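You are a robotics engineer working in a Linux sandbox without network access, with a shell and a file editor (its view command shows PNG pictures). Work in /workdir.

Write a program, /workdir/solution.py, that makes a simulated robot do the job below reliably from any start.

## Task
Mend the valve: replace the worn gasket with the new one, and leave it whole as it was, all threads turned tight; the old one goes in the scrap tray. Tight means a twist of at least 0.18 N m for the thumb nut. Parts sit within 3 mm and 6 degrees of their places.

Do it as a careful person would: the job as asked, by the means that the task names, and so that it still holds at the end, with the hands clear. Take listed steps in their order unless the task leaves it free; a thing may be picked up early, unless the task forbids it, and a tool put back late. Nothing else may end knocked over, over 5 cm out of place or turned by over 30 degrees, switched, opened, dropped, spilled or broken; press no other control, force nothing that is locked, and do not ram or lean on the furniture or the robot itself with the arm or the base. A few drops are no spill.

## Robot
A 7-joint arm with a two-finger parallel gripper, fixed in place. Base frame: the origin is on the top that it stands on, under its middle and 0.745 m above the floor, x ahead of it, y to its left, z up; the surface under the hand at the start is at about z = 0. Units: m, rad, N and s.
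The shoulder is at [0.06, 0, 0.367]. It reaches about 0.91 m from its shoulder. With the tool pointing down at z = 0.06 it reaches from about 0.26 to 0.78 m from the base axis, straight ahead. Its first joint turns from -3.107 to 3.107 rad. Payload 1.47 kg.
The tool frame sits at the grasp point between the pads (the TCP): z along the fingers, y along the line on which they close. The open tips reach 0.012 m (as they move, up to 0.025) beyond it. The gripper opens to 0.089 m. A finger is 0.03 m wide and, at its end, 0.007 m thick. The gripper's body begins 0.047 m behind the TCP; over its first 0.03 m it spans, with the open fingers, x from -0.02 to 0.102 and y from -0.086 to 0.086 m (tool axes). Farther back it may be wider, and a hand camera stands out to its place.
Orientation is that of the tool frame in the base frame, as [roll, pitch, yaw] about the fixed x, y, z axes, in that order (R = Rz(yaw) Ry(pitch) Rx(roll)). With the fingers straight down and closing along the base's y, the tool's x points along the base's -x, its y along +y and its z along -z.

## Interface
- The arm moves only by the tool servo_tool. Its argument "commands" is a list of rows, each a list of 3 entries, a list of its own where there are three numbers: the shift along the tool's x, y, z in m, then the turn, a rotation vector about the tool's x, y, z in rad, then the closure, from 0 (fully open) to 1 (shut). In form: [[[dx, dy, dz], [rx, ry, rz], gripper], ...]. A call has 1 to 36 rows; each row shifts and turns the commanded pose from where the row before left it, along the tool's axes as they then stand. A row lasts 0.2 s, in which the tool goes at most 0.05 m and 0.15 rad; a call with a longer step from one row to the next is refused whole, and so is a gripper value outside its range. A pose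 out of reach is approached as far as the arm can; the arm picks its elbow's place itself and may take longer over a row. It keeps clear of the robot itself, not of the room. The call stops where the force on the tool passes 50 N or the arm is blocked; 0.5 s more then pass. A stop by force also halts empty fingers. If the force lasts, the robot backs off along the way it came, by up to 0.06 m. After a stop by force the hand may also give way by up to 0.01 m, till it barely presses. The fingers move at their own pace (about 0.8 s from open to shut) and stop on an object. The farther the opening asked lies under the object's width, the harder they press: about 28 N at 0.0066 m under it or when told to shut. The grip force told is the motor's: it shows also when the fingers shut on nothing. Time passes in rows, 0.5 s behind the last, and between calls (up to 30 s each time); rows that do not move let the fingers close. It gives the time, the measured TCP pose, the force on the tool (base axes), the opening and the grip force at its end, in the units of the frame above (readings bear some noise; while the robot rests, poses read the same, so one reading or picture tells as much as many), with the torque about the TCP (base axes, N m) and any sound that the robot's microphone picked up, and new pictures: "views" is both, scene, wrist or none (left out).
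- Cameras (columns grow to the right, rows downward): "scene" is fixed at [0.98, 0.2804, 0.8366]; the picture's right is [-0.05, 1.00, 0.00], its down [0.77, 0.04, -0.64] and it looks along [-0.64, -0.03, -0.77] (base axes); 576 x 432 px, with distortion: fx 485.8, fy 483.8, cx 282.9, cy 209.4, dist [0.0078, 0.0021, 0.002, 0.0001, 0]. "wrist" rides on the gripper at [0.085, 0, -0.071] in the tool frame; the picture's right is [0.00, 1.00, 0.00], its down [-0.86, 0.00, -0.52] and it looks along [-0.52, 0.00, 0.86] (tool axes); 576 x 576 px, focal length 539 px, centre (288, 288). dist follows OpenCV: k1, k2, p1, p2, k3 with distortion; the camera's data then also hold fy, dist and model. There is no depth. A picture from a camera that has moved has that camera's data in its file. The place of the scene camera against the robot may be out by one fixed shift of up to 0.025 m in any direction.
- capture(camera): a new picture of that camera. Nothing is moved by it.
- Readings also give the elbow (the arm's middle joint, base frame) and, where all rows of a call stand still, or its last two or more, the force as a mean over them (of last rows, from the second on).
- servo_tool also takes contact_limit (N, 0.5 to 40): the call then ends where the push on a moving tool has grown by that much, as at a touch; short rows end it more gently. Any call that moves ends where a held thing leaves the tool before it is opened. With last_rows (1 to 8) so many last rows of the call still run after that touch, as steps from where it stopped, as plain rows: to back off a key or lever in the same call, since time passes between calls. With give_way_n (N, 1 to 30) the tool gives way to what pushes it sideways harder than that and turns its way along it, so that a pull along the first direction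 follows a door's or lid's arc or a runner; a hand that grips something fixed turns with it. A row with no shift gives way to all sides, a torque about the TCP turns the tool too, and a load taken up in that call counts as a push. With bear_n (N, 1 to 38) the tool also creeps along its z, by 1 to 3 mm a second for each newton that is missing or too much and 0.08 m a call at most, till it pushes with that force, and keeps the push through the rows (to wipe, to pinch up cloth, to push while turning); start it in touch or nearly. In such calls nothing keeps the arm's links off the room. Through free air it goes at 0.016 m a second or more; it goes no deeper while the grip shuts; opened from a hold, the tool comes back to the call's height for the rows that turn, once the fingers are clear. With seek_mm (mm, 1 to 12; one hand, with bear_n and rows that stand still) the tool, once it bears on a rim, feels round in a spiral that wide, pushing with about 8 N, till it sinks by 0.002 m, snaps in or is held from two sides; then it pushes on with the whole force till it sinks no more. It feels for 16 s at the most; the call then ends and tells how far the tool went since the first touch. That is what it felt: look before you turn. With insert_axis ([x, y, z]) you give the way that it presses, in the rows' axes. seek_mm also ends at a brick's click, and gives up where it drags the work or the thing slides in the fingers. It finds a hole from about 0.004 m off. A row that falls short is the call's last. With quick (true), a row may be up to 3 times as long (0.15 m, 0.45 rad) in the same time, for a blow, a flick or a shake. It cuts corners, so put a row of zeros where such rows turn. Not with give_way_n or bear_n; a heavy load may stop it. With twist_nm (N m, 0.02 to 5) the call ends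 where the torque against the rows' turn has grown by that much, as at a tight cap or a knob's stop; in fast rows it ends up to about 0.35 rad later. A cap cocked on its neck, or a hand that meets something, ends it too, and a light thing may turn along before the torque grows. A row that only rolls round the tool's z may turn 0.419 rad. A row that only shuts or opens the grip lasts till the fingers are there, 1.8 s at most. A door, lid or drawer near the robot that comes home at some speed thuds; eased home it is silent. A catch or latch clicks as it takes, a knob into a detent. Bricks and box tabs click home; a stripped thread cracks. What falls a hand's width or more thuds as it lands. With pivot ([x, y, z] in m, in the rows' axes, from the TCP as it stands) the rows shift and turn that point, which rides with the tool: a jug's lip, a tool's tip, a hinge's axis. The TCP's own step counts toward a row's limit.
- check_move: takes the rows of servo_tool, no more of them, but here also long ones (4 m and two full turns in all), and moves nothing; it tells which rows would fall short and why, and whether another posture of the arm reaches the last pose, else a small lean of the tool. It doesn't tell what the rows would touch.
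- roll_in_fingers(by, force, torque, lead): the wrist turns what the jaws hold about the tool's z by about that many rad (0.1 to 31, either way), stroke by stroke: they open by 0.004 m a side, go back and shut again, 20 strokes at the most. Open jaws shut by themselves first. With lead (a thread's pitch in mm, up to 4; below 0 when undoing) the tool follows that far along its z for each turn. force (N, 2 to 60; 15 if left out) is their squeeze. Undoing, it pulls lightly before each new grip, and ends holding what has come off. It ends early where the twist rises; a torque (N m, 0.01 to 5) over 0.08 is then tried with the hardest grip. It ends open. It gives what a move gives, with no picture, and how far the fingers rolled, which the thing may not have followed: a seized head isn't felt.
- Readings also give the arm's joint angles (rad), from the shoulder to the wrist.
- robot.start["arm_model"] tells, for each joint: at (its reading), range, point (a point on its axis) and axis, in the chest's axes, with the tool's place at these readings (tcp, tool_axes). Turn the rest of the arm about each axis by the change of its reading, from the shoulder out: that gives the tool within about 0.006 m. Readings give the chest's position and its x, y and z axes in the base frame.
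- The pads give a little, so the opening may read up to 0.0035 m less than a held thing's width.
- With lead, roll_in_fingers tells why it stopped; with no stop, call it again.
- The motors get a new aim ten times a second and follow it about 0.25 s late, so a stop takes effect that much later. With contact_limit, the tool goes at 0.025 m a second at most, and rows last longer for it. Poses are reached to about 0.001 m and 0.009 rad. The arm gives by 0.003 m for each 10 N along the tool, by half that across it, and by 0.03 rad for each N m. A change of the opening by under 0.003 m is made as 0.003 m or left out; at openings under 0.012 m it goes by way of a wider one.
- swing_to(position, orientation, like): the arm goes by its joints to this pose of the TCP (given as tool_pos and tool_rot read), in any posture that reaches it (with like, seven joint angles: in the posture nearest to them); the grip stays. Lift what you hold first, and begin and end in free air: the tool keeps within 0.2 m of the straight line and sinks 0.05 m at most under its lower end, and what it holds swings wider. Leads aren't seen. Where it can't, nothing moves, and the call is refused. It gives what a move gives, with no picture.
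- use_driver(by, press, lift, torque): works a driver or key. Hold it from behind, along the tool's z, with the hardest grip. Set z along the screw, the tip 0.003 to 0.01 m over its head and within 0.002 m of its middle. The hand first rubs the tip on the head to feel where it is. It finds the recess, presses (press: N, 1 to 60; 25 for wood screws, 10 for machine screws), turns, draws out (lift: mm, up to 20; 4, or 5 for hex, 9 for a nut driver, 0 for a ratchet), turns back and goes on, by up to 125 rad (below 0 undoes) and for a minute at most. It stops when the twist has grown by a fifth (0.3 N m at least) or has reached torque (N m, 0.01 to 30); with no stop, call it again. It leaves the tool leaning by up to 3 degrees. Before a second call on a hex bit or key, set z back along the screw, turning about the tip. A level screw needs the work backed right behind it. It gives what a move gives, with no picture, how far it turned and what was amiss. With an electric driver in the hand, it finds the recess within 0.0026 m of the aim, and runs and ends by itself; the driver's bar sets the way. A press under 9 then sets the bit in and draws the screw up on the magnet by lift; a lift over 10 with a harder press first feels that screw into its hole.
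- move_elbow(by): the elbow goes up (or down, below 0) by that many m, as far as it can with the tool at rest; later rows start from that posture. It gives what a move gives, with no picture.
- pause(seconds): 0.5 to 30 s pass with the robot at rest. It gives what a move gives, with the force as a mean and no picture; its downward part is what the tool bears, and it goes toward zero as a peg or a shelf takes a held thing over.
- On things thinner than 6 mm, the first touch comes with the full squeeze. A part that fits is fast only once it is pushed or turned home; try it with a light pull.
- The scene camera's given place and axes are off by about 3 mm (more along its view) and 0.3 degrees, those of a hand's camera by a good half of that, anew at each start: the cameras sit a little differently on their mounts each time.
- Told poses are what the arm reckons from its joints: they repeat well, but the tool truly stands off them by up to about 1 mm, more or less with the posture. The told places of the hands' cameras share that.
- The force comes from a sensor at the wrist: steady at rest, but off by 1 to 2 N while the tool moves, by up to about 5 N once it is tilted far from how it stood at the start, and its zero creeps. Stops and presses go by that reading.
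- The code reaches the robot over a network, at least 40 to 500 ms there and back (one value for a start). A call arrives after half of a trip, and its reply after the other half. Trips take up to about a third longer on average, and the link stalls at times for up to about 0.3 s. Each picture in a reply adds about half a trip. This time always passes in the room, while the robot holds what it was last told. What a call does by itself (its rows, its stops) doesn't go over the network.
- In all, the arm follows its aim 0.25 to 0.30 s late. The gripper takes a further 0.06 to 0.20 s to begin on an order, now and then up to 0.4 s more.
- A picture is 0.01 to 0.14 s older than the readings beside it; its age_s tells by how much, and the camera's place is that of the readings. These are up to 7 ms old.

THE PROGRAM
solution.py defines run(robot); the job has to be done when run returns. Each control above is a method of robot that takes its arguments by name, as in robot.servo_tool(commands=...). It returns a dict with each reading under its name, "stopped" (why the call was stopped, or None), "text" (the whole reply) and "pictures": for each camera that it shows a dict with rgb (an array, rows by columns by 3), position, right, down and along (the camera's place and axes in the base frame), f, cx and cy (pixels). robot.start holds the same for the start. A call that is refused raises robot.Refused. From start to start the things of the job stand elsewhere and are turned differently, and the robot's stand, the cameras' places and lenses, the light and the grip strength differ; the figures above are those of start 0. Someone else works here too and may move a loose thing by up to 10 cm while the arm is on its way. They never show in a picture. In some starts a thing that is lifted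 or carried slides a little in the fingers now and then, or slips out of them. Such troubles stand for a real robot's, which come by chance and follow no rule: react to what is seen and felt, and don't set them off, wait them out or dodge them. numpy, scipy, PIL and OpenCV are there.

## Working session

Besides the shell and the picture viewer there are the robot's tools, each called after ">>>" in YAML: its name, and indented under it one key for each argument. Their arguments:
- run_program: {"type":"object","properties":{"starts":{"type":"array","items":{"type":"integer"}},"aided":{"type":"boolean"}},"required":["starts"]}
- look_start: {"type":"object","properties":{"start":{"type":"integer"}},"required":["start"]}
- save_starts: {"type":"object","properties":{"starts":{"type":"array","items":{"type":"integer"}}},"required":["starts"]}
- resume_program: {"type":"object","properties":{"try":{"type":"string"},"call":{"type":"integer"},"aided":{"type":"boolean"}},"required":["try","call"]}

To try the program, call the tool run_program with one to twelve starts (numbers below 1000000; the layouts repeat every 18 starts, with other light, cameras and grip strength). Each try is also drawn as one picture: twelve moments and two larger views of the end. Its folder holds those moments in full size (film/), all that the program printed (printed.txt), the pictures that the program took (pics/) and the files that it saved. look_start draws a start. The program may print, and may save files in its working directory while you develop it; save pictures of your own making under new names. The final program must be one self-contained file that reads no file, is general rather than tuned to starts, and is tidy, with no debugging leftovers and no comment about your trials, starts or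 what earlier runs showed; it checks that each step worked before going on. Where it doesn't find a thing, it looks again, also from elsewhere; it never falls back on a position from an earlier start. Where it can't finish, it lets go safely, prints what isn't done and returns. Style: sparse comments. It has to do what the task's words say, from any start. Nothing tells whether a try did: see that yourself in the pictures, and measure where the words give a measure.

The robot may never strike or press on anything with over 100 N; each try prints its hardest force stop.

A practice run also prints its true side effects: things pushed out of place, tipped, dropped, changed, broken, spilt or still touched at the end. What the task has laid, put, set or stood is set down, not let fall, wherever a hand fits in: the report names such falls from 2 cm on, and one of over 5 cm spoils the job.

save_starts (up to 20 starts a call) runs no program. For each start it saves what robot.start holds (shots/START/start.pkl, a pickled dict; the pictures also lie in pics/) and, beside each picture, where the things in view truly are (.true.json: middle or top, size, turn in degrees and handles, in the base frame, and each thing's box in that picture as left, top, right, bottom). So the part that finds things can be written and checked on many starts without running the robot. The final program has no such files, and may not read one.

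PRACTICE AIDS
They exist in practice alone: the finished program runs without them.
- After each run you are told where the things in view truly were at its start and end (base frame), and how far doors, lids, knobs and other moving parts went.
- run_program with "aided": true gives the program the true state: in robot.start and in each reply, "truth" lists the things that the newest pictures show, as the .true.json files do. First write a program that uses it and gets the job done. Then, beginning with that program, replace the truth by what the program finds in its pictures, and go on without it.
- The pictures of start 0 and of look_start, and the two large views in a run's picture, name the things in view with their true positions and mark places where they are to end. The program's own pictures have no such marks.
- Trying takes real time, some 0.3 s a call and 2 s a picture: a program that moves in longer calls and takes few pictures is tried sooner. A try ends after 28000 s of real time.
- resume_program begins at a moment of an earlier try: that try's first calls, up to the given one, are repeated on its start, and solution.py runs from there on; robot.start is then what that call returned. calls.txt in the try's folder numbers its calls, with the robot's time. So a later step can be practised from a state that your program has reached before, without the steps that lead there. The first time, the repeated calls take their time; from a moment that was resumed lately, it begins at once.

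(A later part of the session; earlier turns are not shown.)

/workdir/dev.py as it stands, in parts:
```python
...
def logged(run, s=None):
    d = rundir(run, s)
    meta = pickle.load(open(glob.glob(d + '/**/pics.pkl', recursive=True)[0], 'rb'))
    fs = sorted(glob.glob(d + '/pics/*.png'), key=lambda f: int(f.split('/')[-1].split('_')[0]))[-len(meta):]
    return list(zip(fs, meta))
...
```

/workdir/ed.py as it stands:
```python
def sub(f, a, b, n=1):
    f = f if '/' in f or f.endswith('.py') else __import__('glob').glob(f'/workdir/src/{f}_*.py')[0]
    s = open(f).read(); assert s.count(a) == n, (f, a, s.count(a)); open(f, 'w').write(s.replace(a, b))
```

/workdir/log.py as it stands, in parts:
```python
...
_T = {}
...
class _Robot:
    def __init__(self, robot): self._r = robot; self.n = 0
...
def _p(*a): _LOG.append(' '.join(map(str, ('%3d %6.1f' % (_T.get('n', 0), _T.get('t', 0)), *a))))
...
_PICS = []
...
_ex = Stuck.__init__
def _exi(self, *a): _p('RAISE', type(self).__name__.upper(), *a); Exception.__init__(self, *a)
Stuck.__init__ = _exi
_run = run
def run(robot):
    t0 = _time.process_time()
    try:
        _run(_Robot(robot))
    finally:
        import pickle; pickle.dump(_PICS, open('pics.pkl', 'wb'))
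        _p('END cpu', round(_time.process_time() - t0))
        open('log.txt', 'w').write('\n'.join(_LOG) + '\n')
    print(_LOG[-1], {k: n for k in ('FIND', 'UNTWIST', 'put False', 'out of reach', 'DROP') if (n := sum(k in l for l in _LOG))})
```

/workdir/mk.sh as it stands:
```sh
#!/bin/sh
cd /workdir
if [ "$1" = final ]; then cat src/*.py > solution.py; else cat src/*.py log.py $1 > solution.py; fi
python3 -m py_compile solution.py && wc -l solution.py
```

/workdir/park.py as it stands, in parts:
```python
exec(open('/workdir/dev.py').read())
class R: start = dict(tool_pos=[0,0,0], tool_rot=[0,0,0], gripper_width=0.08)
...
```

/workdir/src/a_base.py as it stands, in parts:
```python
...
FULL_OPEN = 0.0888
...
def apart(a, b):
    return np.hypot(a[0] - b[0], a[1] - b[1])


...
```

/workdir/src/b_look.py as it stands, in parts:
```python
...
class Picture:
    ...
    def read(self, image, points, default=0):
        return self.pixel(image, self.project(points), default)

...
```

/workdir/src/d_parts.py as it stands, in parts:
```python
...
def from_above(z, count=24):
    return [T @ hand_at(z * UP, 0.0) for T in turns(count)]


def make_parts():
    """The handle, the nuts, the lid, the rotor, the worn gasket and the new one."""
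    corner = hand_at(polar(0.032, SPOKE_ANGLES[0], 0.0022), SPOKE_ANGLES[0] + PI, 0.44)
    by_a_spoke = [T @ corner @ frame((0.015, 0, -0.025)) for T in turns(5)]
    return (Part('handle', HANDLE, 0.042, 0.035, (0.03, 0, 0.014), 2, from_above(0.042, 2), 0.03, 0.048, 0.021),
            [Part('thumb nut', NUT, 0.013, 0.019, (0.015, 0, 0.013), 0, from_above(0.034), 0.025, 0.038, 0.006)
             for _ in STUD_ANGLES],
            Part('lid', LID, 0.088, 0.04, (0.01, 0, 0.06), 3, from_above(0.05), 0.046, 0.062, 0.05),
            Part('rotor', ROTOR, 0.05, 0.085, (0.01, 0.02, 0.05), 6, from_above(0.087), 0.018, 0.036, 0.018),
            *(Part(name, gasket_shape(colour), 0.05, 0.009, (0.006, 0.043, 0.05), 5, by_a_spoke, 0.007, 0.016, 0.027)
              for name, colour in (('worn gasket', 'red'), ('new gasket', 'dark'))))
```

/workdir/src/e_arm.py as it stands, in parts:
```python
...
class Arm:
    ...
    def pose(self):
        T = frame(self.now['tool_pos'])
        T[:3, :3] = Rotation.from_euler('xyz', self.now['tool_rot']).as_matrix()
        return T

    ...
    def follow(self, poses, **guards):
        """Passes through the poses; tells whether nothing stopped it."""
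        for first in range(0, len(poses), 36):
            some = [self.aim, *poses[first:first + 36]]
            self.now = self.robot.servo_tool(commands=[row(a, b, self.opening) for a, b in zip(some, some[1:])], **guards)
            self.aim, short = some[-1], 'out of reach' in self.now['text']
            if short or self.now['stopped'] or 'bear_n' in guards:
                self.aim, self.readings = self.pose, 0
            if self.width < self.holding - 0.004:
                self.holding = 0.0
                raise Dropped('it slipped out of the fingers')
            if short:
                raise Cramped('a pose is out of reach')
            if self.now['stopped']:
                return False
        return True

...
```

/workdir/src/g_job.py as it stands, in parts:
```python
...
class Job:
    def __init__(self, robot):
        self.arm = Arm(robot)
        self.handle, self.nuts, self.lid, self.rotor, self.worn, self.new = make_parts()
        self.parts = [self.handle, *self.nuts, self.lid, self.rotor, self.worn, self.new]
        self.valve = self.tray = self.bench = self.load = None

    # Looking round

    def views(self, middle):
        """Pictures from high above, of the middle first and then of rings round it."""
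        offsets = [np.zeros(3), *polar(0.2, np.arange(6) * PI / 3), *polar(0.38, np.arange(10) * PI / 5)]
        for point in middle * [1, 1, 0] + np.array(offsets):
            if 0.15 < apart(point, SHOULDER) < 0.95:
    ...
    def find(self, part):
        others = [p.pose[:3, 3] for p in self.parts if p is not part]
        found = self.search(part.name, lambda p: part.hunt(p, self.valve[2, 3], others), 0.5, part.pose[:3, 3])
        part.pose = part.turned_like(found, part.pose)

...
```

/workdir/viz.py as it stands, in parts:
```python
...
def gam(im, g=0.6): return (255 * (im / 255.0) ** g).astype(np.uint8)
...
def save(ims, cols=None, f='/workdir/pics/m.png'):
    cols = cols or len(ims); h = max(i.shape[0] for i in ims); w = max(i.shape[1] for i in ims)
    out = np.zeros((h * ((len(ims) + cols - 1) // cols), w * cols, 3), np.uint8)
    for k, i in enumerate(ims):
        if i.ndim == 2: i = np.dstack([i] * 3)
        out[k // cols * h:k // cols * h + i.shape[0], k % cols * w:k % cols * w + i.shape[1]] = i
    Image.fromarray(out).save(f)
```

>>> run_program:
  starts: [18,19,20,21,22,24,25,26,27,28,29,30]
  aided: true

```text
start 18: the program ran to its end; ended at 541 s after 221 calls; force stops 0; side effects: none; picture: runs/028_start18/film.png
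truly, at the start (base frame, m): new gasket middle [0.493, 0.31, 0.005], turned -9.0 degrees; valve rotor middle [0.329, 0.308, 0.106], turned 45.0 degrees; valve lid middle [0.319, 0.317, 0.1], turned 45.0 degrees; thumb nut middle [0.275, 0.361, 0.095], turned 45.0 degrees; thumb nut middle [0.309, 0.234, 0.096], turned 45.0 degrees; thumb nut middle [0.402, 0.327, 0.096], turned 45.0 degrees; valve handle middle [0.329, 0.308, 0.145], turned 45.0 degrees; valve scrap top [0.627, 0.421, 0.004], turned -52.0 degrees; leaflet middle [0.194, 0.542, 0.133], turned 30.0 degrees
truly, at the end (base frame, m): new gasket middle [0.493, 0.31, 0.005], turned -9.0 degrees; valve rotor middle [0.329, 0.308, 0.106], turned 45.0 degrees; valve spring middle [0.33, 0.308, 0.084], turned 45.0 degrees; thrust washer middle [0.328, 0.308, 0.097], turned 52.0 degrees; valve lid middle [0.427, 0.474, 0.02], turned 60.0 degrees; thumb nut middle [0.45, 0.198, 0.01], turned 112.0 degrees; thumb nut middle [0.41, 0.157, 0.01], turned 135.0 degrees; thumb nut middle [0.519, 0.377, 0.01], turned 21.0 degrees; valve handle middle [0.159, 0.288, 0.018], turned 100.0 degrees; valve scrap top [0.627, 0.421, 0.004], turned -52.0 degrees
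Stopped: the rotor is nowhere to be seen. Not done: lift the rotor out, put the worn gasket in the scrap tray, fit the new gasket, put the rotor back, put the lid back, do up nut 1, do up nut 2, do up nut 3, press the handle on.
221  540.8 END cpu 29 {'FIND': 1, 'DROP': 1}

start 19: the program ran to its end; ended at 178 s after 79 calls; force stops 0; side effects: valve handle is still touched; picture: runs/028_start19/film.png
truly, at the start (base frame, m): new gasket middle [0.381, 0.471, 0.005], turned -51.0 degrees; valve rotor middle [0.223, 0.343, 0.106], turned 45.0 degrees; valve lid middle [0.213, 0.353, 0.1], turned 45.0 degrees; thumb nut middle [0.169, 0.397, 0.095], turned 45.0 degrees; thumb nut middle [0.203, 0.269, 0.096], turned 45.0 degrees; thumb nut middle [0.296, 0.363, 0.096], turned 45.0 degrees; valve handle middle [0.223, 0.343, 0.145], turned 45.0 degrees; valve scrap top [0.435, 0.647, 0.004], turned 45.0 degrees; leaflet middle [-0.058, 0.443, 0.133], turned 43.0 degrees
truly, at the end (base frame, m): new gasket middle [0.381, 0.471, 0.005], turned -51.0 degrees; valve rotor middle [0.222, 0.342, 0.106], turned 45.0 degrees; valve lid middle [0.213, 0.353, 0.1], turned 45.0 degrees; thumb nut middle [0.169, 0.397, 0.095], turned 45.0 degrees; thumb nut middle [0.203, 0.269, 0.096], turned 45.0 degrees; thumb nut middle [0.296, 0.363, 0.096], turned 45.0 degrees; valve handle middle [-0.179, 0.24, 0.3], turned 135.0 degrees; valve scrap top [0.435, 0.647, 0.004], turned 45.0 degrees; leaflet middle [-0.058, 0.443, 0.133], turned 43.0 degrees
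Stopped: a pose is out of reach. Not done: pull the handle off, undo nut 1, undo nut 2, undo nut 3, lift the lid off, lift the rotor out, put the worn gasket in the scrap tray, fit the new gasket, put the rotor back, put the lid back, do up nut 1, do up nut 2, do up nut 3, press the handle on.
 79  177.9 END cpu 28 {'FIND': 1, 'UNTWIST': 2, 'out of reach': 2, 'DROP': 1}

start 20: the program ran to its end; ended at 934 s after 427 calls; force stops 0; side effects: none; picture: runs/028_start20/film.png
truly, at the start (base frame, m): new gasket middle [0.266, 0.534, 0.005], turned 135.0 degrees; valve rotor middle [0.223, 0.343, 0.106], turned 45.0 degrees; valve lid middle [0.213, 0.353, 0.1], turned 45.0 degrees; thumb nut middle [0.169, 0.397, 0.095], turned 45.0 degrees; thumb nut middle [0.203, 0.27, 0.096], turned 45.0 degrees; thumb nut middle [0.296, 0.363, 0.096], turned 45.0 degrees; valve handle middle [0.223, 0.343, 0.145], turned 45.0 degrees; valve scrap top [0.435, 0.647, 0.004], turned 45.0 degrees; leaflet middle [-0.054, 0.562, 0.133], turned 51.0 degrees
truly, at the end (base frame, m): valve rotor middle [0.223, 0.343, 0.106], turned 45.0 degrees; valve lid middle [0.213, 0.353, 0.1], turned 45.0 degrees; thumb nut middle [0.169, 0.397, 0.096], turned 171.0 degrees; thumb nut middle [0.203, 0.27, 0.096], turned 123.0 degrees; thumb nut middle [0.296, 0.363, 0.096], turned -21.0 degrees; valve handle middle [0.223, 0.343, 0.145], turned 45.0 degrees; worn gasket middle [0.437, 0.652, 0.009], turned -72.0 degrees; valve scrap top [0.435, 0.648, 0.004], turned 45.0 degrees; leaflet middle [-0.054, 0.562, 0.133], turned 51.0 degrees
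427  933.7 END cpu 31 {}

start 21: the program ran to its end; ended at 149 s after 64 calls; force stops 0; side effects: none; picture: runs/028_start21/film.png
truly, at the start (base frame, m): new gasket middle [0.386, 0.32, 0.005], turned -60.0 degrees; valve rotor middle [0.223, 0.272, 0.106], turned 45.0 degrees; valve lid middle [0.213, 0.282, 0.1], turned 45.0 degrees; thumb nut middle [0.169, 0.326, 0.095], turned 45.0 degrees; thumb nut middle [0.203, 0.199, 0.096], turned 45.0 degrees; thumb nut middle [0.296, 0.292, 0.096], turned 45.0 degrees; valve handle middle [0.223, 0.272, 0.145], turned 45.0 degrees; valve scrap top [0.435, 0.576, 0.004], turned 45.0 degrees
truly, at the end (base frame, m): new gasket middle [0.386, 0.32, 0.005], turned -60.0 degrees; valve rotor middle [0.223, 0.272, 0.106], turned 45.0 degrees; valve lid middle [0.213, 0.282, 0.1], turned 45.0 degrees; thumb nut middle [0.169, 0.326, 0.095], turned 45.0 degrees; thumb nut middle [0.203, 0.199, 0.096], turned 45.0 degrees; thumb nut middle [0.296, 0.292, 0.096], turned 45.0 degrees; valve handle middle [0.561, 0.691, 0.015], turned 60.0 degrees; valve scrap top [0.433, 0.575, 0.004], turned 45.0 degrees; scrap tray middle [0.433, 0.575, 0.011], turned 45.0 degrees
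Stopped: a pose is out of reach. Not done: pull the handle off, undo nut 1, undo nut 2, undo nut 3, lift the lid off, lift the rotor out, put the worn gasket in the scrap tray, fit the new gasket, put the rotor back, put the lid back, do up nut 1, do up nut 2, do up nut 3, press the handle on.
 64  148.5 END cpu 25 {'FIND': 1, 'UNTWIST': 1, 'out of reach': 4, 'DROP': 1}

start 22: the program ran to its end; ended at 205 s after 90 calls; force stops 0; side effects: valve handle is still touched; picture: runs/028_start22/film.png
truly, at the start (base frame, m): new gasket middle [0.459, 0.361, 0.005], turned 85.0 degrees; valve lid middle [0.248, 0.317, 0.1], turned 45.0 degrees; thumb nut middle [0.204, 0.361, 0.095], turned 45.0 degrees; thumb nut middle [0.238, 0.234, 0.096], turned 45.0 degrees; thumb nut middle [0.332, 0.327, 0.096], turned 45.0 degrees; valve handle middle [0.258, 0.308, 0.145], turned 45.0 degrees; valve scrap top [0.47, 0.612, 0.004], turned 45.0 degrees; leaflet middle [0.109, 0.6, 0.133], turned 48.0 degrees
truly, at the end (base frame, m): new gasket middle [0.459, 0.361, 0.005], turned 85.0 degrees; valve rotor middle [0.258, 0.307, 0.106], turned 45.0 degrees; valve lid middle [0.248, 0.317, 0.1], turned 45.0 degrees; thumb nut middle [0.204, 0.361, 0.095], turned 45.0 degrees; thumb nut middle [0.238, 0.234, 0.096], turned 45.0 degrees; thumb nut middle [0.332, 0.327, 0.096], turned 45.0 degrees; valve handle middle [0.614, 0.094, 0.322], turned 9.0 degrees; valve scrap top [0.47, 0.612, 0.004], turned 45.0 degrees
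Stopped: the handle is nowhere to be seen. Not done: pull the handle off, undo nut 1, undo nut 2, undo nut 3, lift the lid off, lift the rotor out, put the worn gasket in the scrap tray, fit the new gasket, put the rotor back, put the lid back, do up nut 1, do up nut 2, do up nut 3, press the handle on.
 90  204.9 END cpu 30 {'FIND': 1, 'UNTWIST': 3, 'DROP': 1}

start 24: the program ran to its end; ended at 974 s after 441 calls; force stops 0; side effects: none; picture: runs/028_start24/film.png
truly, at the start (base frame, m): new gasket middle [0.204, 0.383, 0.005], turned 159.0 degrees; valve lid middle [0.284, 0.282, 0.1], turned 45.0 degrees; thumb nut middle [0.24, 0.326, 0.095], turned 45.0 degrees; thumb nut middle [0.274, 0.199, 0.096], turned 45.0 degrees; thumb nut middle [0.367, 0.292, 0.096], turned 45.0 degrees; valve handle middle [0.294, 0.272, 0.145], turned 45.0 degrees; valve scrap top [0.506, 0.576, 0.004], turned 45.0 degrees
truly, at the end (base frame, m): valve lid middle [0.284, 0.283, 0.1], turned 45.0 degrees; thumb nut middle [0.24, 0.326, 0.096], turned -113.0 degrees; thumb nut middle [0.274, 0.199, 0.096], turned 157.0 degrees; thumb nut middle [0.367, 0.292, 0.096], turned 75.0 degrees; valve handle middle [0.294, 0.272, 0.145], turned 46.0 degrees; worn gasket middle [0.507, 0.578, 0.009], turned 148.0 degrees; valve scrap top [0.506, 0.576, 0.004], turned 45.0 degrees; leaflet middle [0.02, 0.486, 0.133], turned 52.0 degrees
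441  974.0 END cpu 30 {'FIND': 1, 'UNTWIST': 1, 'out of reach': 2}

start 25: the program ran to its end; ended at 1084 s after 439 calls; force stops 0; side effects: none; picture: runs/028_start25/film.png
truly, at the start (base frame, m): new gasket middle [0.383, 0.368, 0.005], turned 11.0 degrees; valve lid middle [0.213, 0.282, 0.1], turned 45.0 degrees; thumb nut middle [0.169, 0.326, 0.095], turned 45.0 degrees; thumb nut middle [0.203, 0.199, 0.096], turned 45.0 degrees; thumb nut middle [0.296, 0.292, 0.096], turned 45.0 degrees; valve handle middle [0.223, 0.272, 0.145], turned 45.0 degrees; valve scrap top [0.435, 0.576, 0.004], turned 45.0 degrees
truly, at the end (base frame, m): valve lid middle [0.213, 0.283, 0.1], turned 45.0 degrees; thumb nut middle [0.169, 0.326, 0.096], turned -172.0 degrees; thumb nut middle [0.203, 0.199, 0.096], turned 128.0 degrees; thumb nut middle [0.296, 0.292, 0.096], turned 88.0 degrees; valve handle middle [0.223, 0.273, 0.145], turned 45.0 degrees; worn gasket middle [0.437, 0.58, 0.009], turned 148.0 degrees; valve scrap top [0.435, 0.577, 0.004], turned 45.0 degrees; leaflet middle [0.055, 0.551, 0.133], turned 64.0 degrees
439 1083.3 END cpu 31 {'UNTWIST': 1, 'out of reach': 4}

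start 26: the program ran to its end; ended at 1094 s after 465 calls; force stops 0; side effects: none; picture: runs/028_start26/film.png
truly, at the start (base frame, m): new gasket middle [0.463, -0.026, 0.005], turned 171.0 degrees; valve lid middle [0.3, 0.099, 0.1], turned 0.0 degrees; thumb nut middle [0.3, 0.161, 0.095], turned 0.0 degrees; thumb nut middle [0.234, 0.047, 0.096], turned 0.0 degrees; thumb nut middle [0.366, 0.047, 0.096], turned 0.0 degrees; valve handle middle [0.3, 0.085, 0.145], turned 0.0 degrees; valve scrap top [0.665, 0.15, 0.004], turned 0.0 degrees
truly, at the end (base frame, m): valve lid middle [0.301, 0.099, 0.1], turned 0.0 degrees; thumb nut middle [0.3, 0.161, 0.096], turned 133.0 degrees; thumb nut middle [0.234, 0.047, 0.096], turned -177.0 degrees; thumb nut middle [0.366, 0.047, 0.096], turned 23.0 degrees; valve handle middle [0.3, 0.085, 0.145], turned 0.0 degrees; worn gasket middle [0.67, 0.151, 0.009], turned 100.0 degrees; valve scrap top [0.665, 0.15, 0.004], turned 0.0 degrees; leaflet middle [0.421, 0.4, 0.133], turned -14.0 degrees
465 1093.8 END cpu 32 {'UNTWIST': 6}

start 27: the program ran to its end; ended at 1055 s after 483 calls; force stops 0; side effects: none; picture: runs/028_start27/film.png
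truly, at the start (base frame, m): new gasket middle [0.364, -0.389, 0.005], turned 171.0 degrees; valve lid middle [0.282, -0.142, 0.1], turned -45.0 degrees; thumb nut middle [0.326, -0.098, 0.095], turned -45.0 degrees; thumb nut middle [0.199, -0.132, 0.096], turned -45.0 degrees; thumb nut middle [0.292, -0.225, 0.096], turned -45.0 degrees; valve handle middle [0.272, -0.152, 0.145], turned -45.0 degrees; valve scrap top [0.576, -0.364, 0.004], turned -45.0 degrees; leaflet middle [0.411, 0.072, 0.133], turned -30.0 degrees
truly, at the end (base frame, m): valve lid middle [0.282, -0.142, 0.1], turned -45.0 degrees; thumb nut middle [0.326, -0.098, 0.096], turned 131.0 degrees; thumb nut middle [0.199, -0.132, 0.096], turned 113.0 degrees; thumb nut middle [0.292, -0.225, 0.096], turned -15.0 degrees; valve handle middle [0.272, -0.151, 0.145], turned -45.0 degrees; worn gasket middle [0.579, -0.366, 0.009], turned 48.0 degrees; valve scrap top [0.577, -0.364, 0.004], turned -45.0 degrees; leaflet middle [0.411, 0.072, 0.133], turned -30.0 degrees
483 1055.1 END cpu 33 {'UNTWIST': 6}

start 28: the program ran to its end; ended at 963 s after 444 calls; force stops 0; side effects: none; picture: runs/028_start28/film.png
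truly, at the start (base frame, m): new gasket middle [0.493, 0.435, 0.005], turned -135.0 degrees; valve rotor middle [0.294, 0.343, 0.106], turned 45.0 degrees; valve lid middle [0.284, 0.353, 0.1], turned 45.0 degrees; thumb nut middle [0.24, 0.397, 0.095], turned 45.0 degrees; thumb nut middle [0.274, 0.269, 0.096], turned 45.0 degrees; thumb nut middle [0.367, 0.363, 0.096], turned 45.0 degrees; valve handle middle [0.294, 0.343, 0.145], turned 45.0 degrees; valve scrap top [0.506, 0.647, 0.004], turned 45.0 degrees
truly, at the end (base frame, m): valve rotor middle [0.294, 0.344, 0.106], turned 44.0 degrees; valve lid middle [0.284, 0.353, 0.1], turned 45.0 degrees; thumb nut middle [0.24, 0.397, 0.096], turned 178.0 degrees; thumb nut middle [0.274, 0.269, 0.096], turned 93.0 degrees; thumb nut middle [0.367, 0.363, 0.096], turned -50.0 degrees; valve handle middle [0.294, 0.344, 0.145], turned 45.0 degrees; worn gasket middle [0.51, 0.65, 0.009], turned 8.0 degrees; valve scrap top [0.506, 0.648, 0.004], turned 45.0 degrees; leaflet middle [0.139, 0.608, 0.133], turned 46.0 degrees
444  963.1 END cpu 33 {'FIND': 1, 'UNTWIST': 1}

start 29: the program ran to its end; ended at 974 s after 439 calls; force stops 0; side effects: none; picture: runs/028_start29/film.png
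truly, at the start (base frame, m): new gasket middle [0.699, -0.102, 0.005], turned 40.0 degrees; valve lid middle [0.5, -0.101, 0.1], turned 0.0 degrees; thumb nut middle [0.5, -0.039, 0.095], turned 0.0 degrees; thumb nut middle [0.434, -0.153, 0.096], turned 0.0 degrees; thumb nut middle [0.566, -0.153, 0.096], turned 0.0 degrees; valve handle middle [0.5, -0.115, 0.145], turned 0.0 degrees; valve scrap top [0.865, -0.05, 0.004], turned 0.0 degrees; leaflet middle [0.399, 0.108, 0.133], turned -2.0 degrees
truly, at the end (base frame, m): valve lid middle [0.5, -0.101, 0.1], turned 0.0 degrees; thumb nut middle [0.5, -0.039, 0.096], turned -47.0 degrees; thumb nut middle [0.434, -0.153, 0.096], turned 131.0 degrees; thumb nut middle [0.566, -0.153, 0.096], turned 4.0 degrees; valve handle middle [0.501, -0.115, 0.145], turned 0.0 degrees; worn gasket middle [0.871, -0.048, 0.009], turned -60.0 degrees; valve scrap top [0.865, -0.05, 0.004], turned 0.0 degrees; leaflet middle [0.399, 0.108, 0.133], turned -2.0 degrees
439  973.7 END cpu 31 {}

start 30: the program ran to its end; ended at 530 s after 242 calls; force stops 0; side effects: valve gasket worn was dropped, not set down; picture: runs/028_start30/film.png
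truly, at the start (base frame, m): new gasket middle [0.362, 0.405, 0.005], turned 87.0 degrees; valve lid middle [0.213, 0.353, 0.1], turned 45.0 degrees; thumb nut middle [0.169, 0.397, 0.095], turned 45.0 degrees; thumb nut middle [0.203, 0.269, 0.096], turned 45.0 degrees; thumb nut middle [0.296, 0.363, 0.096], turned 45.0 degrees; valve handle middle [0.223, 0.343, 0.145], turned 45.0 degrees; valve scrap top [0.435, 0.647, 0.004], turned 45.0 degrees; leaflet middle [0.004, 0.49, 0.133], turned 46.0 degrees
truly, at the end (base frame, m): new gasket middle [0.362, 0.405, 0.005], turned 87.0 degrees; valve rotor middle [0.313, 0.523, 0.043], turned 38.0 degrees; valve spring middle [0.313, 0.524, 0.021], turned 38.0 degrees; thrust washer middle [0.313, 0.524, 0.034], turned 38.0 degrees; valve lid middle [0.509, 0.476, 0.02], turned 20.0 degrees; thumb nut middle [0.273, 0.623, 0.01], turned 130.0 degrees; thumb nut middle [0.393, 0.494, 0.01], turned 117.0 degrees; thumb nut middle [0.443, 0.363, 0.01], turned 131.0 degrees; valve handle middle [0.393, 0.303, 0.018], turned 40.0 degrees; worn gasket middle [0.249, 0.47, 0.035], turned -14.0 degrees; valve scrap top [0.435, 0.647, 0.004], turned 45.0 degrees; leaflet middle [0.004, 0.49, 0.133], turned 46.0 degrees
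Stopped: a pose is out of reach. Not done: put the worn gasket in the scrap tray, fit the new gasket, put the rotor back, put the lid back, do up nut 1, do up nut 2, do up nut 3, press the handle on.
242  530.0 END cpu 23 {'FIND': 1, 'UNTWIST': 2, 'out of reach': 2, 'DROP': 1}
```

```bash
cd /workdir; for s in 18 19 21 22 30; do echo "== $s"; grep -B6 -A4 -m1 'RAISE DROP' runs/028_start$s/log.txt | cut -c1-250; done; echo; grep -h -A1 FIND runs/028_start2[48]/log.txt | cut -c1-250
```

```text
== 18
165  442.4 CARRY rotor
167  447.1     at [ 0.85  0.41  0.22 -0.06  0.  ] [ 0.12 -0.06  0.73  2.42  0.06  0.76  0.01]
168  447.1   see rotor #30 [0.81] shift 1.0 [330.3, 306.0, 63.7] [0.0, -0.0, 46.1] | true [0.329, 0.307, 0.106] yaw 45.0 tilt 0 err [1.3, -1.0, 0.2] dyaw 1.1
170  449.4   see rotor #31 [0.85] shift 0.2 [330.4, 306.0, 63.9] [0.0, -0.0, 45.6] | true [0.329, 0.307, 0.106] yaw 45.0 tilt 0 err [1.4, -1.0, 0.4] dyaw 0.6
173  454.8   hand rotor #32 [0.88, 0.88] chg [0.2, -0.8, -0.0] [-0.1, 0.0, 0.5] w 0.0181 27.8 | true [0.33, 0.307, 0.106] yaw 45.0 tilt 0 err [0.3, -0.9, 0.6] dyaw 1.2
174  457.5     servo_tool {} z 0.1775 F [-0.9, 0.3, -0.2] T 0.01 w 0.0 [] stopped in row 5: the held thing left the tool; cp is now the measured one
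174  457.5 RAISE DROPPED it slipped out of the fingers
174  457.5 FIND rotor
176  461.7     at [0.85 0.5  0.33 0.   0.17] [ 0.13 -0.02  0.71  2.09  0.02  0.9  -0.01]
179  466.4     at [0.58 0.57 0.35 0.   0.4 ] [ 0.02  0.09  0.56  2.04 -0.07  0.62  0.04]
181  469.8     at [0.91 0.59 0.35 0.   0.47] [ 0.23  0.14  0.7   2.03 -0.17  0.53  0.12]
== 19
 21   51.2 CARRY handle
 23   66.5     at [ 1.13  0.38  0.24 -0.34 -0.  ] [ 1.16 -0.17 -0.03  2.51 -0.01  0.8   0.35]
 24   66.5   see handle #10 [0.95] shift 0.5 [222.0, 342.7, 128.5] [0.0, -0.0, 45.4] | true [0.223, 0.343, 0.145] yaw 45.0 tilt 0 err [-1.0, -0.3, 1.0] dyaw 0.4
 26   69.0   see handle #11 [0.93] shift 0.5 [222.3, 342.8, 129.0] [0.0, -0.0, 45.3] | true [0.223, 0.343, 0.145] yaw 45.0 tilt 0 err [-0.7, -0.2, 1.5] dyaw 0.3
 29   74.2   hand handle #12 [0.78, 0.78] chg [0.5, 0.5, -0.3] [0.1, -0.1, -0.1] w 0.0297 28.0 | true [0.223, 0.343, 0.145] yaw 45.0 tilt 0 err [-0.4, 0.3, 1.3] dyaw 0.3
 30   78.0     servo_tool {} z 0.1909 F [0.6, -0.4, -0.3] T 0.0 w 0.0221 ['heard: pop'] 
 30   78.0 RAISE DROPPED it slipped out of the fingers
 30   78.0 FIND handle
 32   82.2     at [1.13 0.49 0.33 0.   0.12] [ 1.19 -0.03 -0.06  2.1  -0.    0.95  0.  ]
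 35   87.8     at [0.76 0.54 0.34 0.   0.31] [ 0.97  0.03 -0.22  2.06  0.01  0.75 -0.01]
 38   93.0     at [1.1  0.58 0.35 0.   0.43] [ 1.12  0.09 -0.02  2.04  0.    0.58  0.  ]
== 21
 20   50.3 CARRY handle
 22   65.9     at [ 1.03  0.32  0.24 -0.24 -0.  ] [ 0.86 -0.4   0.18  2.7   0.09  0.83  0.16]
 23   65.9   see handle #10 [0.94] shift 0.4 [222.5, 270.9, 128.3] [0.0, -0.0, 45.5] | true [0.223, 0.272, 0.145] yaw 45.0 tilt 0 err [-0.5, -1.1, 0.8] dyaw 0.5
 25   68.5   see handle #11 [0.88] shift 0.3 [222.7, 271.2, 128.3] [0.0, -0.0, 44.9] | true [0.223, 0.272, 0.145] yaw 45.0 tilt 0 err [-0.3, -0.8, 0.8] dyaw -0.1
 28   73.9   hand handle #12 [0.83, 0.81] chg [0.0, -1.7, 0.0] [0.1, 0.0, 0.5] w 0.03 28.1 | true [0.224, 0.271, 0.145] yaw 45.0 tilt 1 err [-0.4, -0.2, 1.5] dyaw 0.4
 29   77.8     servo_tool {} z 0.1901 F [-0.1, -0.1, 0.3] T 0.0 w 0.03 ['heard: pop'] 
 31   83.0 RAISE DROPPED it slipped out of the fingers
 31   83.0 FIND handle
 33   87.5     at [1.21 0.58 0.35 0.   0.41] [ 0.9   0.08  0.31  2.05 -0.05  0.6   0.04]
 36   93.1     at [0.92 0.62 0.34 0.   0.57] [ 0.75  0.17  0.18  2.01 -0.08  0.39  0.05]
 39   98.3     at [1.16 0.67 0.33 0.   0.72] [ 0.95  0.31  0.21  1.96 -0.24  0.16  0.18]
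== 22
 21   50.8 CARRY handle
 23   66.0     at [ 1.    0.37  0.24 -0.21 -0.  ] [ 0.78 -0.22  0.22  2.55  0.06  0.81  0.17]
 24   66.0   see handle #10 [0.95] shift 0.1 [258.4, 308.2, 128.1] [0.0, -0.0, 44.7] | true [0.258, 0.308, 0.145] yaw 45.0 tilt 0 err [0.4, 0.2, 0.6] dyaw -0.3
 26   68.5   see handle #11 [0.95] shift 0.7 [258.7, 308.5, 128.6] [0.0, -0.0, 44.9] | true [0.258, 0.308, 0.145] yaw 45.0 tilt 0 err [0.7, 0.5, 1.1] dyaw -0.1
 29   74.2   hand handle #12 [0.77, 0.78] chg [0.0, 0.2, 0.0] [0.1, 0.0, 0.0] w 0.03 27.3 | true [0.258, 0.308, 0.145] yaw 45.0 tilt 0 err [0.6, 0.6, 1.2] dyaw -0.1
 30   77.9     servo_tool {} z 0.1913 F [-0.4, -0.9, -0.5] T 0.0 w 0.022 ['heard: pop'] 
 30   77.9 RAISE DROPPED it slipped out of the fingers
 30   77.9 FIND handle
 32   81.9     at [1.   0.48 0.33 0.   0.1 ] [ 0.77 -0.04  0.23  2.11  0.    0.96 -0.  ]
 35   87.3     at [0.66 0.55 0.34 0.   0.31] [ 0.58  0.03  0.08  2.05 -0.    0.74  0.  ]
 38   92.7     at [1.02 0.58 0.35 0.   0.41] [ 0.76  0.08  0.27  2.04 -0.04  0.62  0.03]
== 30
182  434.5 CARRY worn gasket
185  442.3     at [1.06 0.39 0.14 1.93 0.44] [-0.35  0.68  1.21  2.35 -0.36  0.81 -1.84]
186  442.3   see worn gasket #34 [0.73] shift 0.4 [222.2, 342.0, 53.7] [0.0, -0.0, 45.1] | true [0.223, 0.343, 0.059] yaw 45.0 tilt 0 err [-0.8, -1.0, -0.8] dyaw 0.1
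188  444.2   see worn gasket #35 [0.69] shift 0.2 [222.3, 341.8, 53.6] [0.0, -0.0, 45.0] | true [0.223, 0.343, 0.059] yaw 45.0 tilt 0 err [-0.7, -1.2, -0.9] dyaw -0.0
191  447.8   hand worn gasket #36 [0.64, 0.65] chg [-1.1, -0.4, 0.2] [-0.1, 0.2, -0.1] w 0.0071 28.0 | true [0.223, 0.342, 0.059] yaw 45.0 tilt 0 err [-1.0, -1.2, -0.9] dyaw -0.2
194  453.5     servo_tool {} z 0.1873 F [-0.7, -0.9, -0.2] T -0.07 w 0.0 [] stopped in row 6: the held thing left the tool; cp is now the measured one
194  453.5 RAISE DROPPED it slipped out of the fingers
194  453.5 FIND worn gasket
197  461.0 UNTWIST [-1.021, -0.014, 2.138, 2.063, 0.019, 0.857, -0.016] [1.12 0.52 0.34 0.   0.   0.22 0.  ]
200  467.4 SWING [1.096, -0.295, 0.028, 2.433, 0.017, 0.78, -0.014]
202  470.1     at [1.12 0.52 0.34 0.   0.22] [ 1.08  0.    0.05  2.07 -0.    0.85 -0.  ]

411  915.0 FIND handle
413  920.2     at [1.14 0.61 0.35 0.   0.51] [ 0.65  0.16  0.5   2.02 -0.16  0.48  0.12]
--
247  535.6 FIND lid
249  540.7     at [1.07 0.6  0.35 0.   0.48] [ 0.47  0.14  0.61  2.03 -0.16  0.52  0.11]
```

```bash
cd /workdir && cat > lastpics.py <<'EOF'
exec(open('/workdir/dev.py').read())
# usage: run:start:index[,index...] ...
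ims = []
for a in sys.argv[2:]:
    r, s, ks = a.split(':')
    L = logged(int(r), int(s))
    for k in ks.split(','):
        f, m = L[int(k)]
        im = gam(np.array(Image.open(f).convert('RGB')), 0.8)
        im = cv2.resize(im, None, fx=0.75, fy=0.75, interpolation=cv2.INTER_AREA)
        cv2.putText(im, f'{s} #{k} n{m["n"]}', (5, 18), 0, 0.6, (0, 255, 0), 2)
        ims.append(im)
        print(s, k, [(t['name'], t['centre'], t['yaw'], t['tilt']) for t in (m['truth'] or []) if 'centre' in t and (t['tilt'] > 2 or sys.argv[1] in t['name'])])
save(ims, min(len(ims), 3))
EOF
python3 lastpics.py handle 28:19:12,13 28:22:13 28:21:13,14 28:18:32,33 28:30:36,37
```

```text
19 12 [('valve handle', [0.223, 0.343, 0.145], 45.0, 0)]
19 13 [('valve handle', [0.27, 0.444, 0.301], 65.0, 7)]
22 13 [('valve handle', [0.321, 0.408, 0.297], 57.0, 7)]
21 13 [('valve handle', [0.275, 0.55, 0.317], 69.0, 26)]
21 14 [('valve handle', [0.45, 0.509, 0.317], 53.0, 34)]
18 32 [('valve handle', [0.159, 0.288, 0.018], 100.0, 0)]
18 33 [('valve handle', [0.159, 0.288, 0.018], 100.0, 0)]
30 36 [('valve handle', [0.393, 0.303, 0.018], 40.0, 0)]
30 37 [('valve handle', [0.393, 0.303, 0.018], 40.0, 0), ('worn gasket', [0.249, 0.47, 0.035], -14.0, 36)]
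```

View /workdir/pics/m.png

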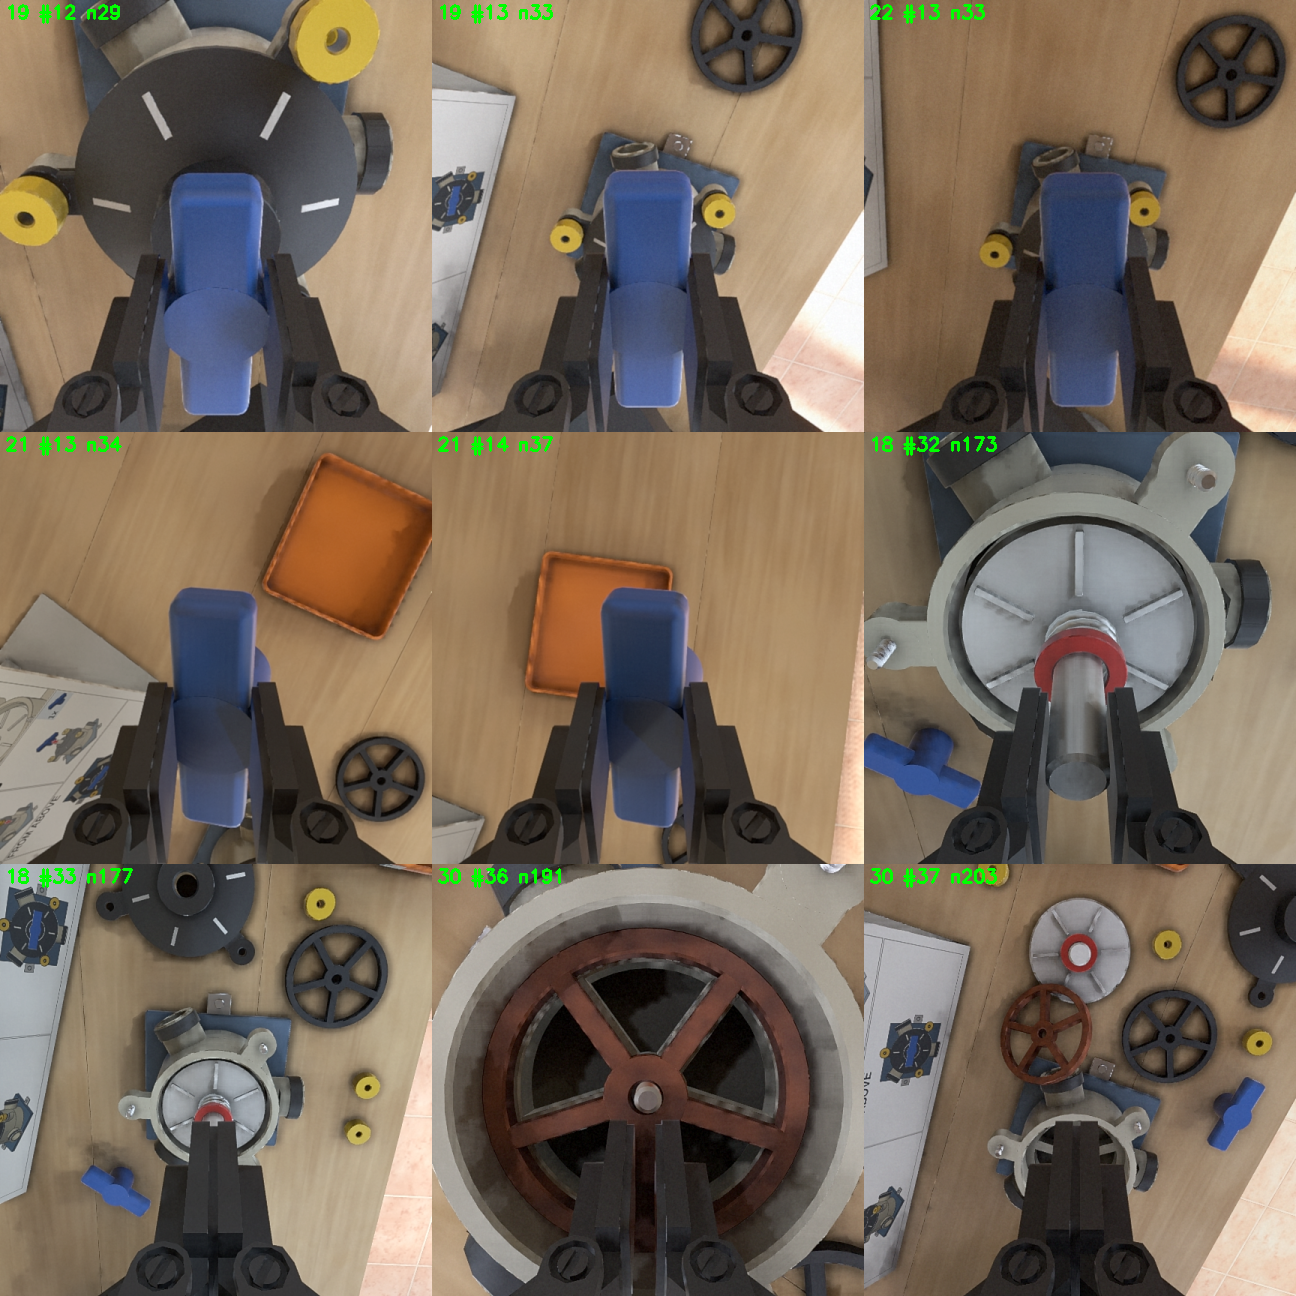

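```bash
cd /workdir
python3 - <<'EOF'
from ed import sub
sub('d', "from_above(0.042, 2)", "from_above(0.033, 2)")
sub('e', """            if self.width < self.holding - 0.004:
                self.holding = 0.0
""", """            if self.holding and (self.width < 0.003 or 'left the tool' in self.now['text']):
                self.holding = 0.0
""")
sub('g', """                self.load = None
                part.pose = self.arm.pose @ part.held
                self.find(part)
""", """                self.load = None
                part.pose = self.arm.pose @ part.held
                self.arm.opening = FULL_OPEN
                if part.home is not None and apart(part.pose[:3, 3], part.home[:3, 3]) < 0.01:
                    part.pose = part.home
                else:
                    self.find(part)
""")
sub('log.py', """def _exi(self, *a): _p('RAISE', type(self).__name__.upper(), *a); Exception.__init__(self, *a)
""", """def _exi(self, *a):
    _p('RAISE', type(self).__name__.upper(), *a); Exception.__init__(self, *a)
    if isinstance(self, Dropped) and 'truth' in _T['robot'].start:
        for cam in 'scene', 'wrist':
            _p('   seen', cam, [(t['name'], t['centre'], t['yaw'], t['tilt']) for t in _T['robot'].capture(camera=cam)['truth'] if 'centre' in t and 'tray' not in t['name'] and t['name'] != 'leaflet'])
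            _PICS.append(dict(n=_T['n'], truth=_T['now']))
""")
sub('log.py', "    t0 = _time.process_time()\n", "    t0 = _time.process_time(); _T['robot'] = robot\n")
EOF
./mk.sh
```

```text
1254 solution.py
```

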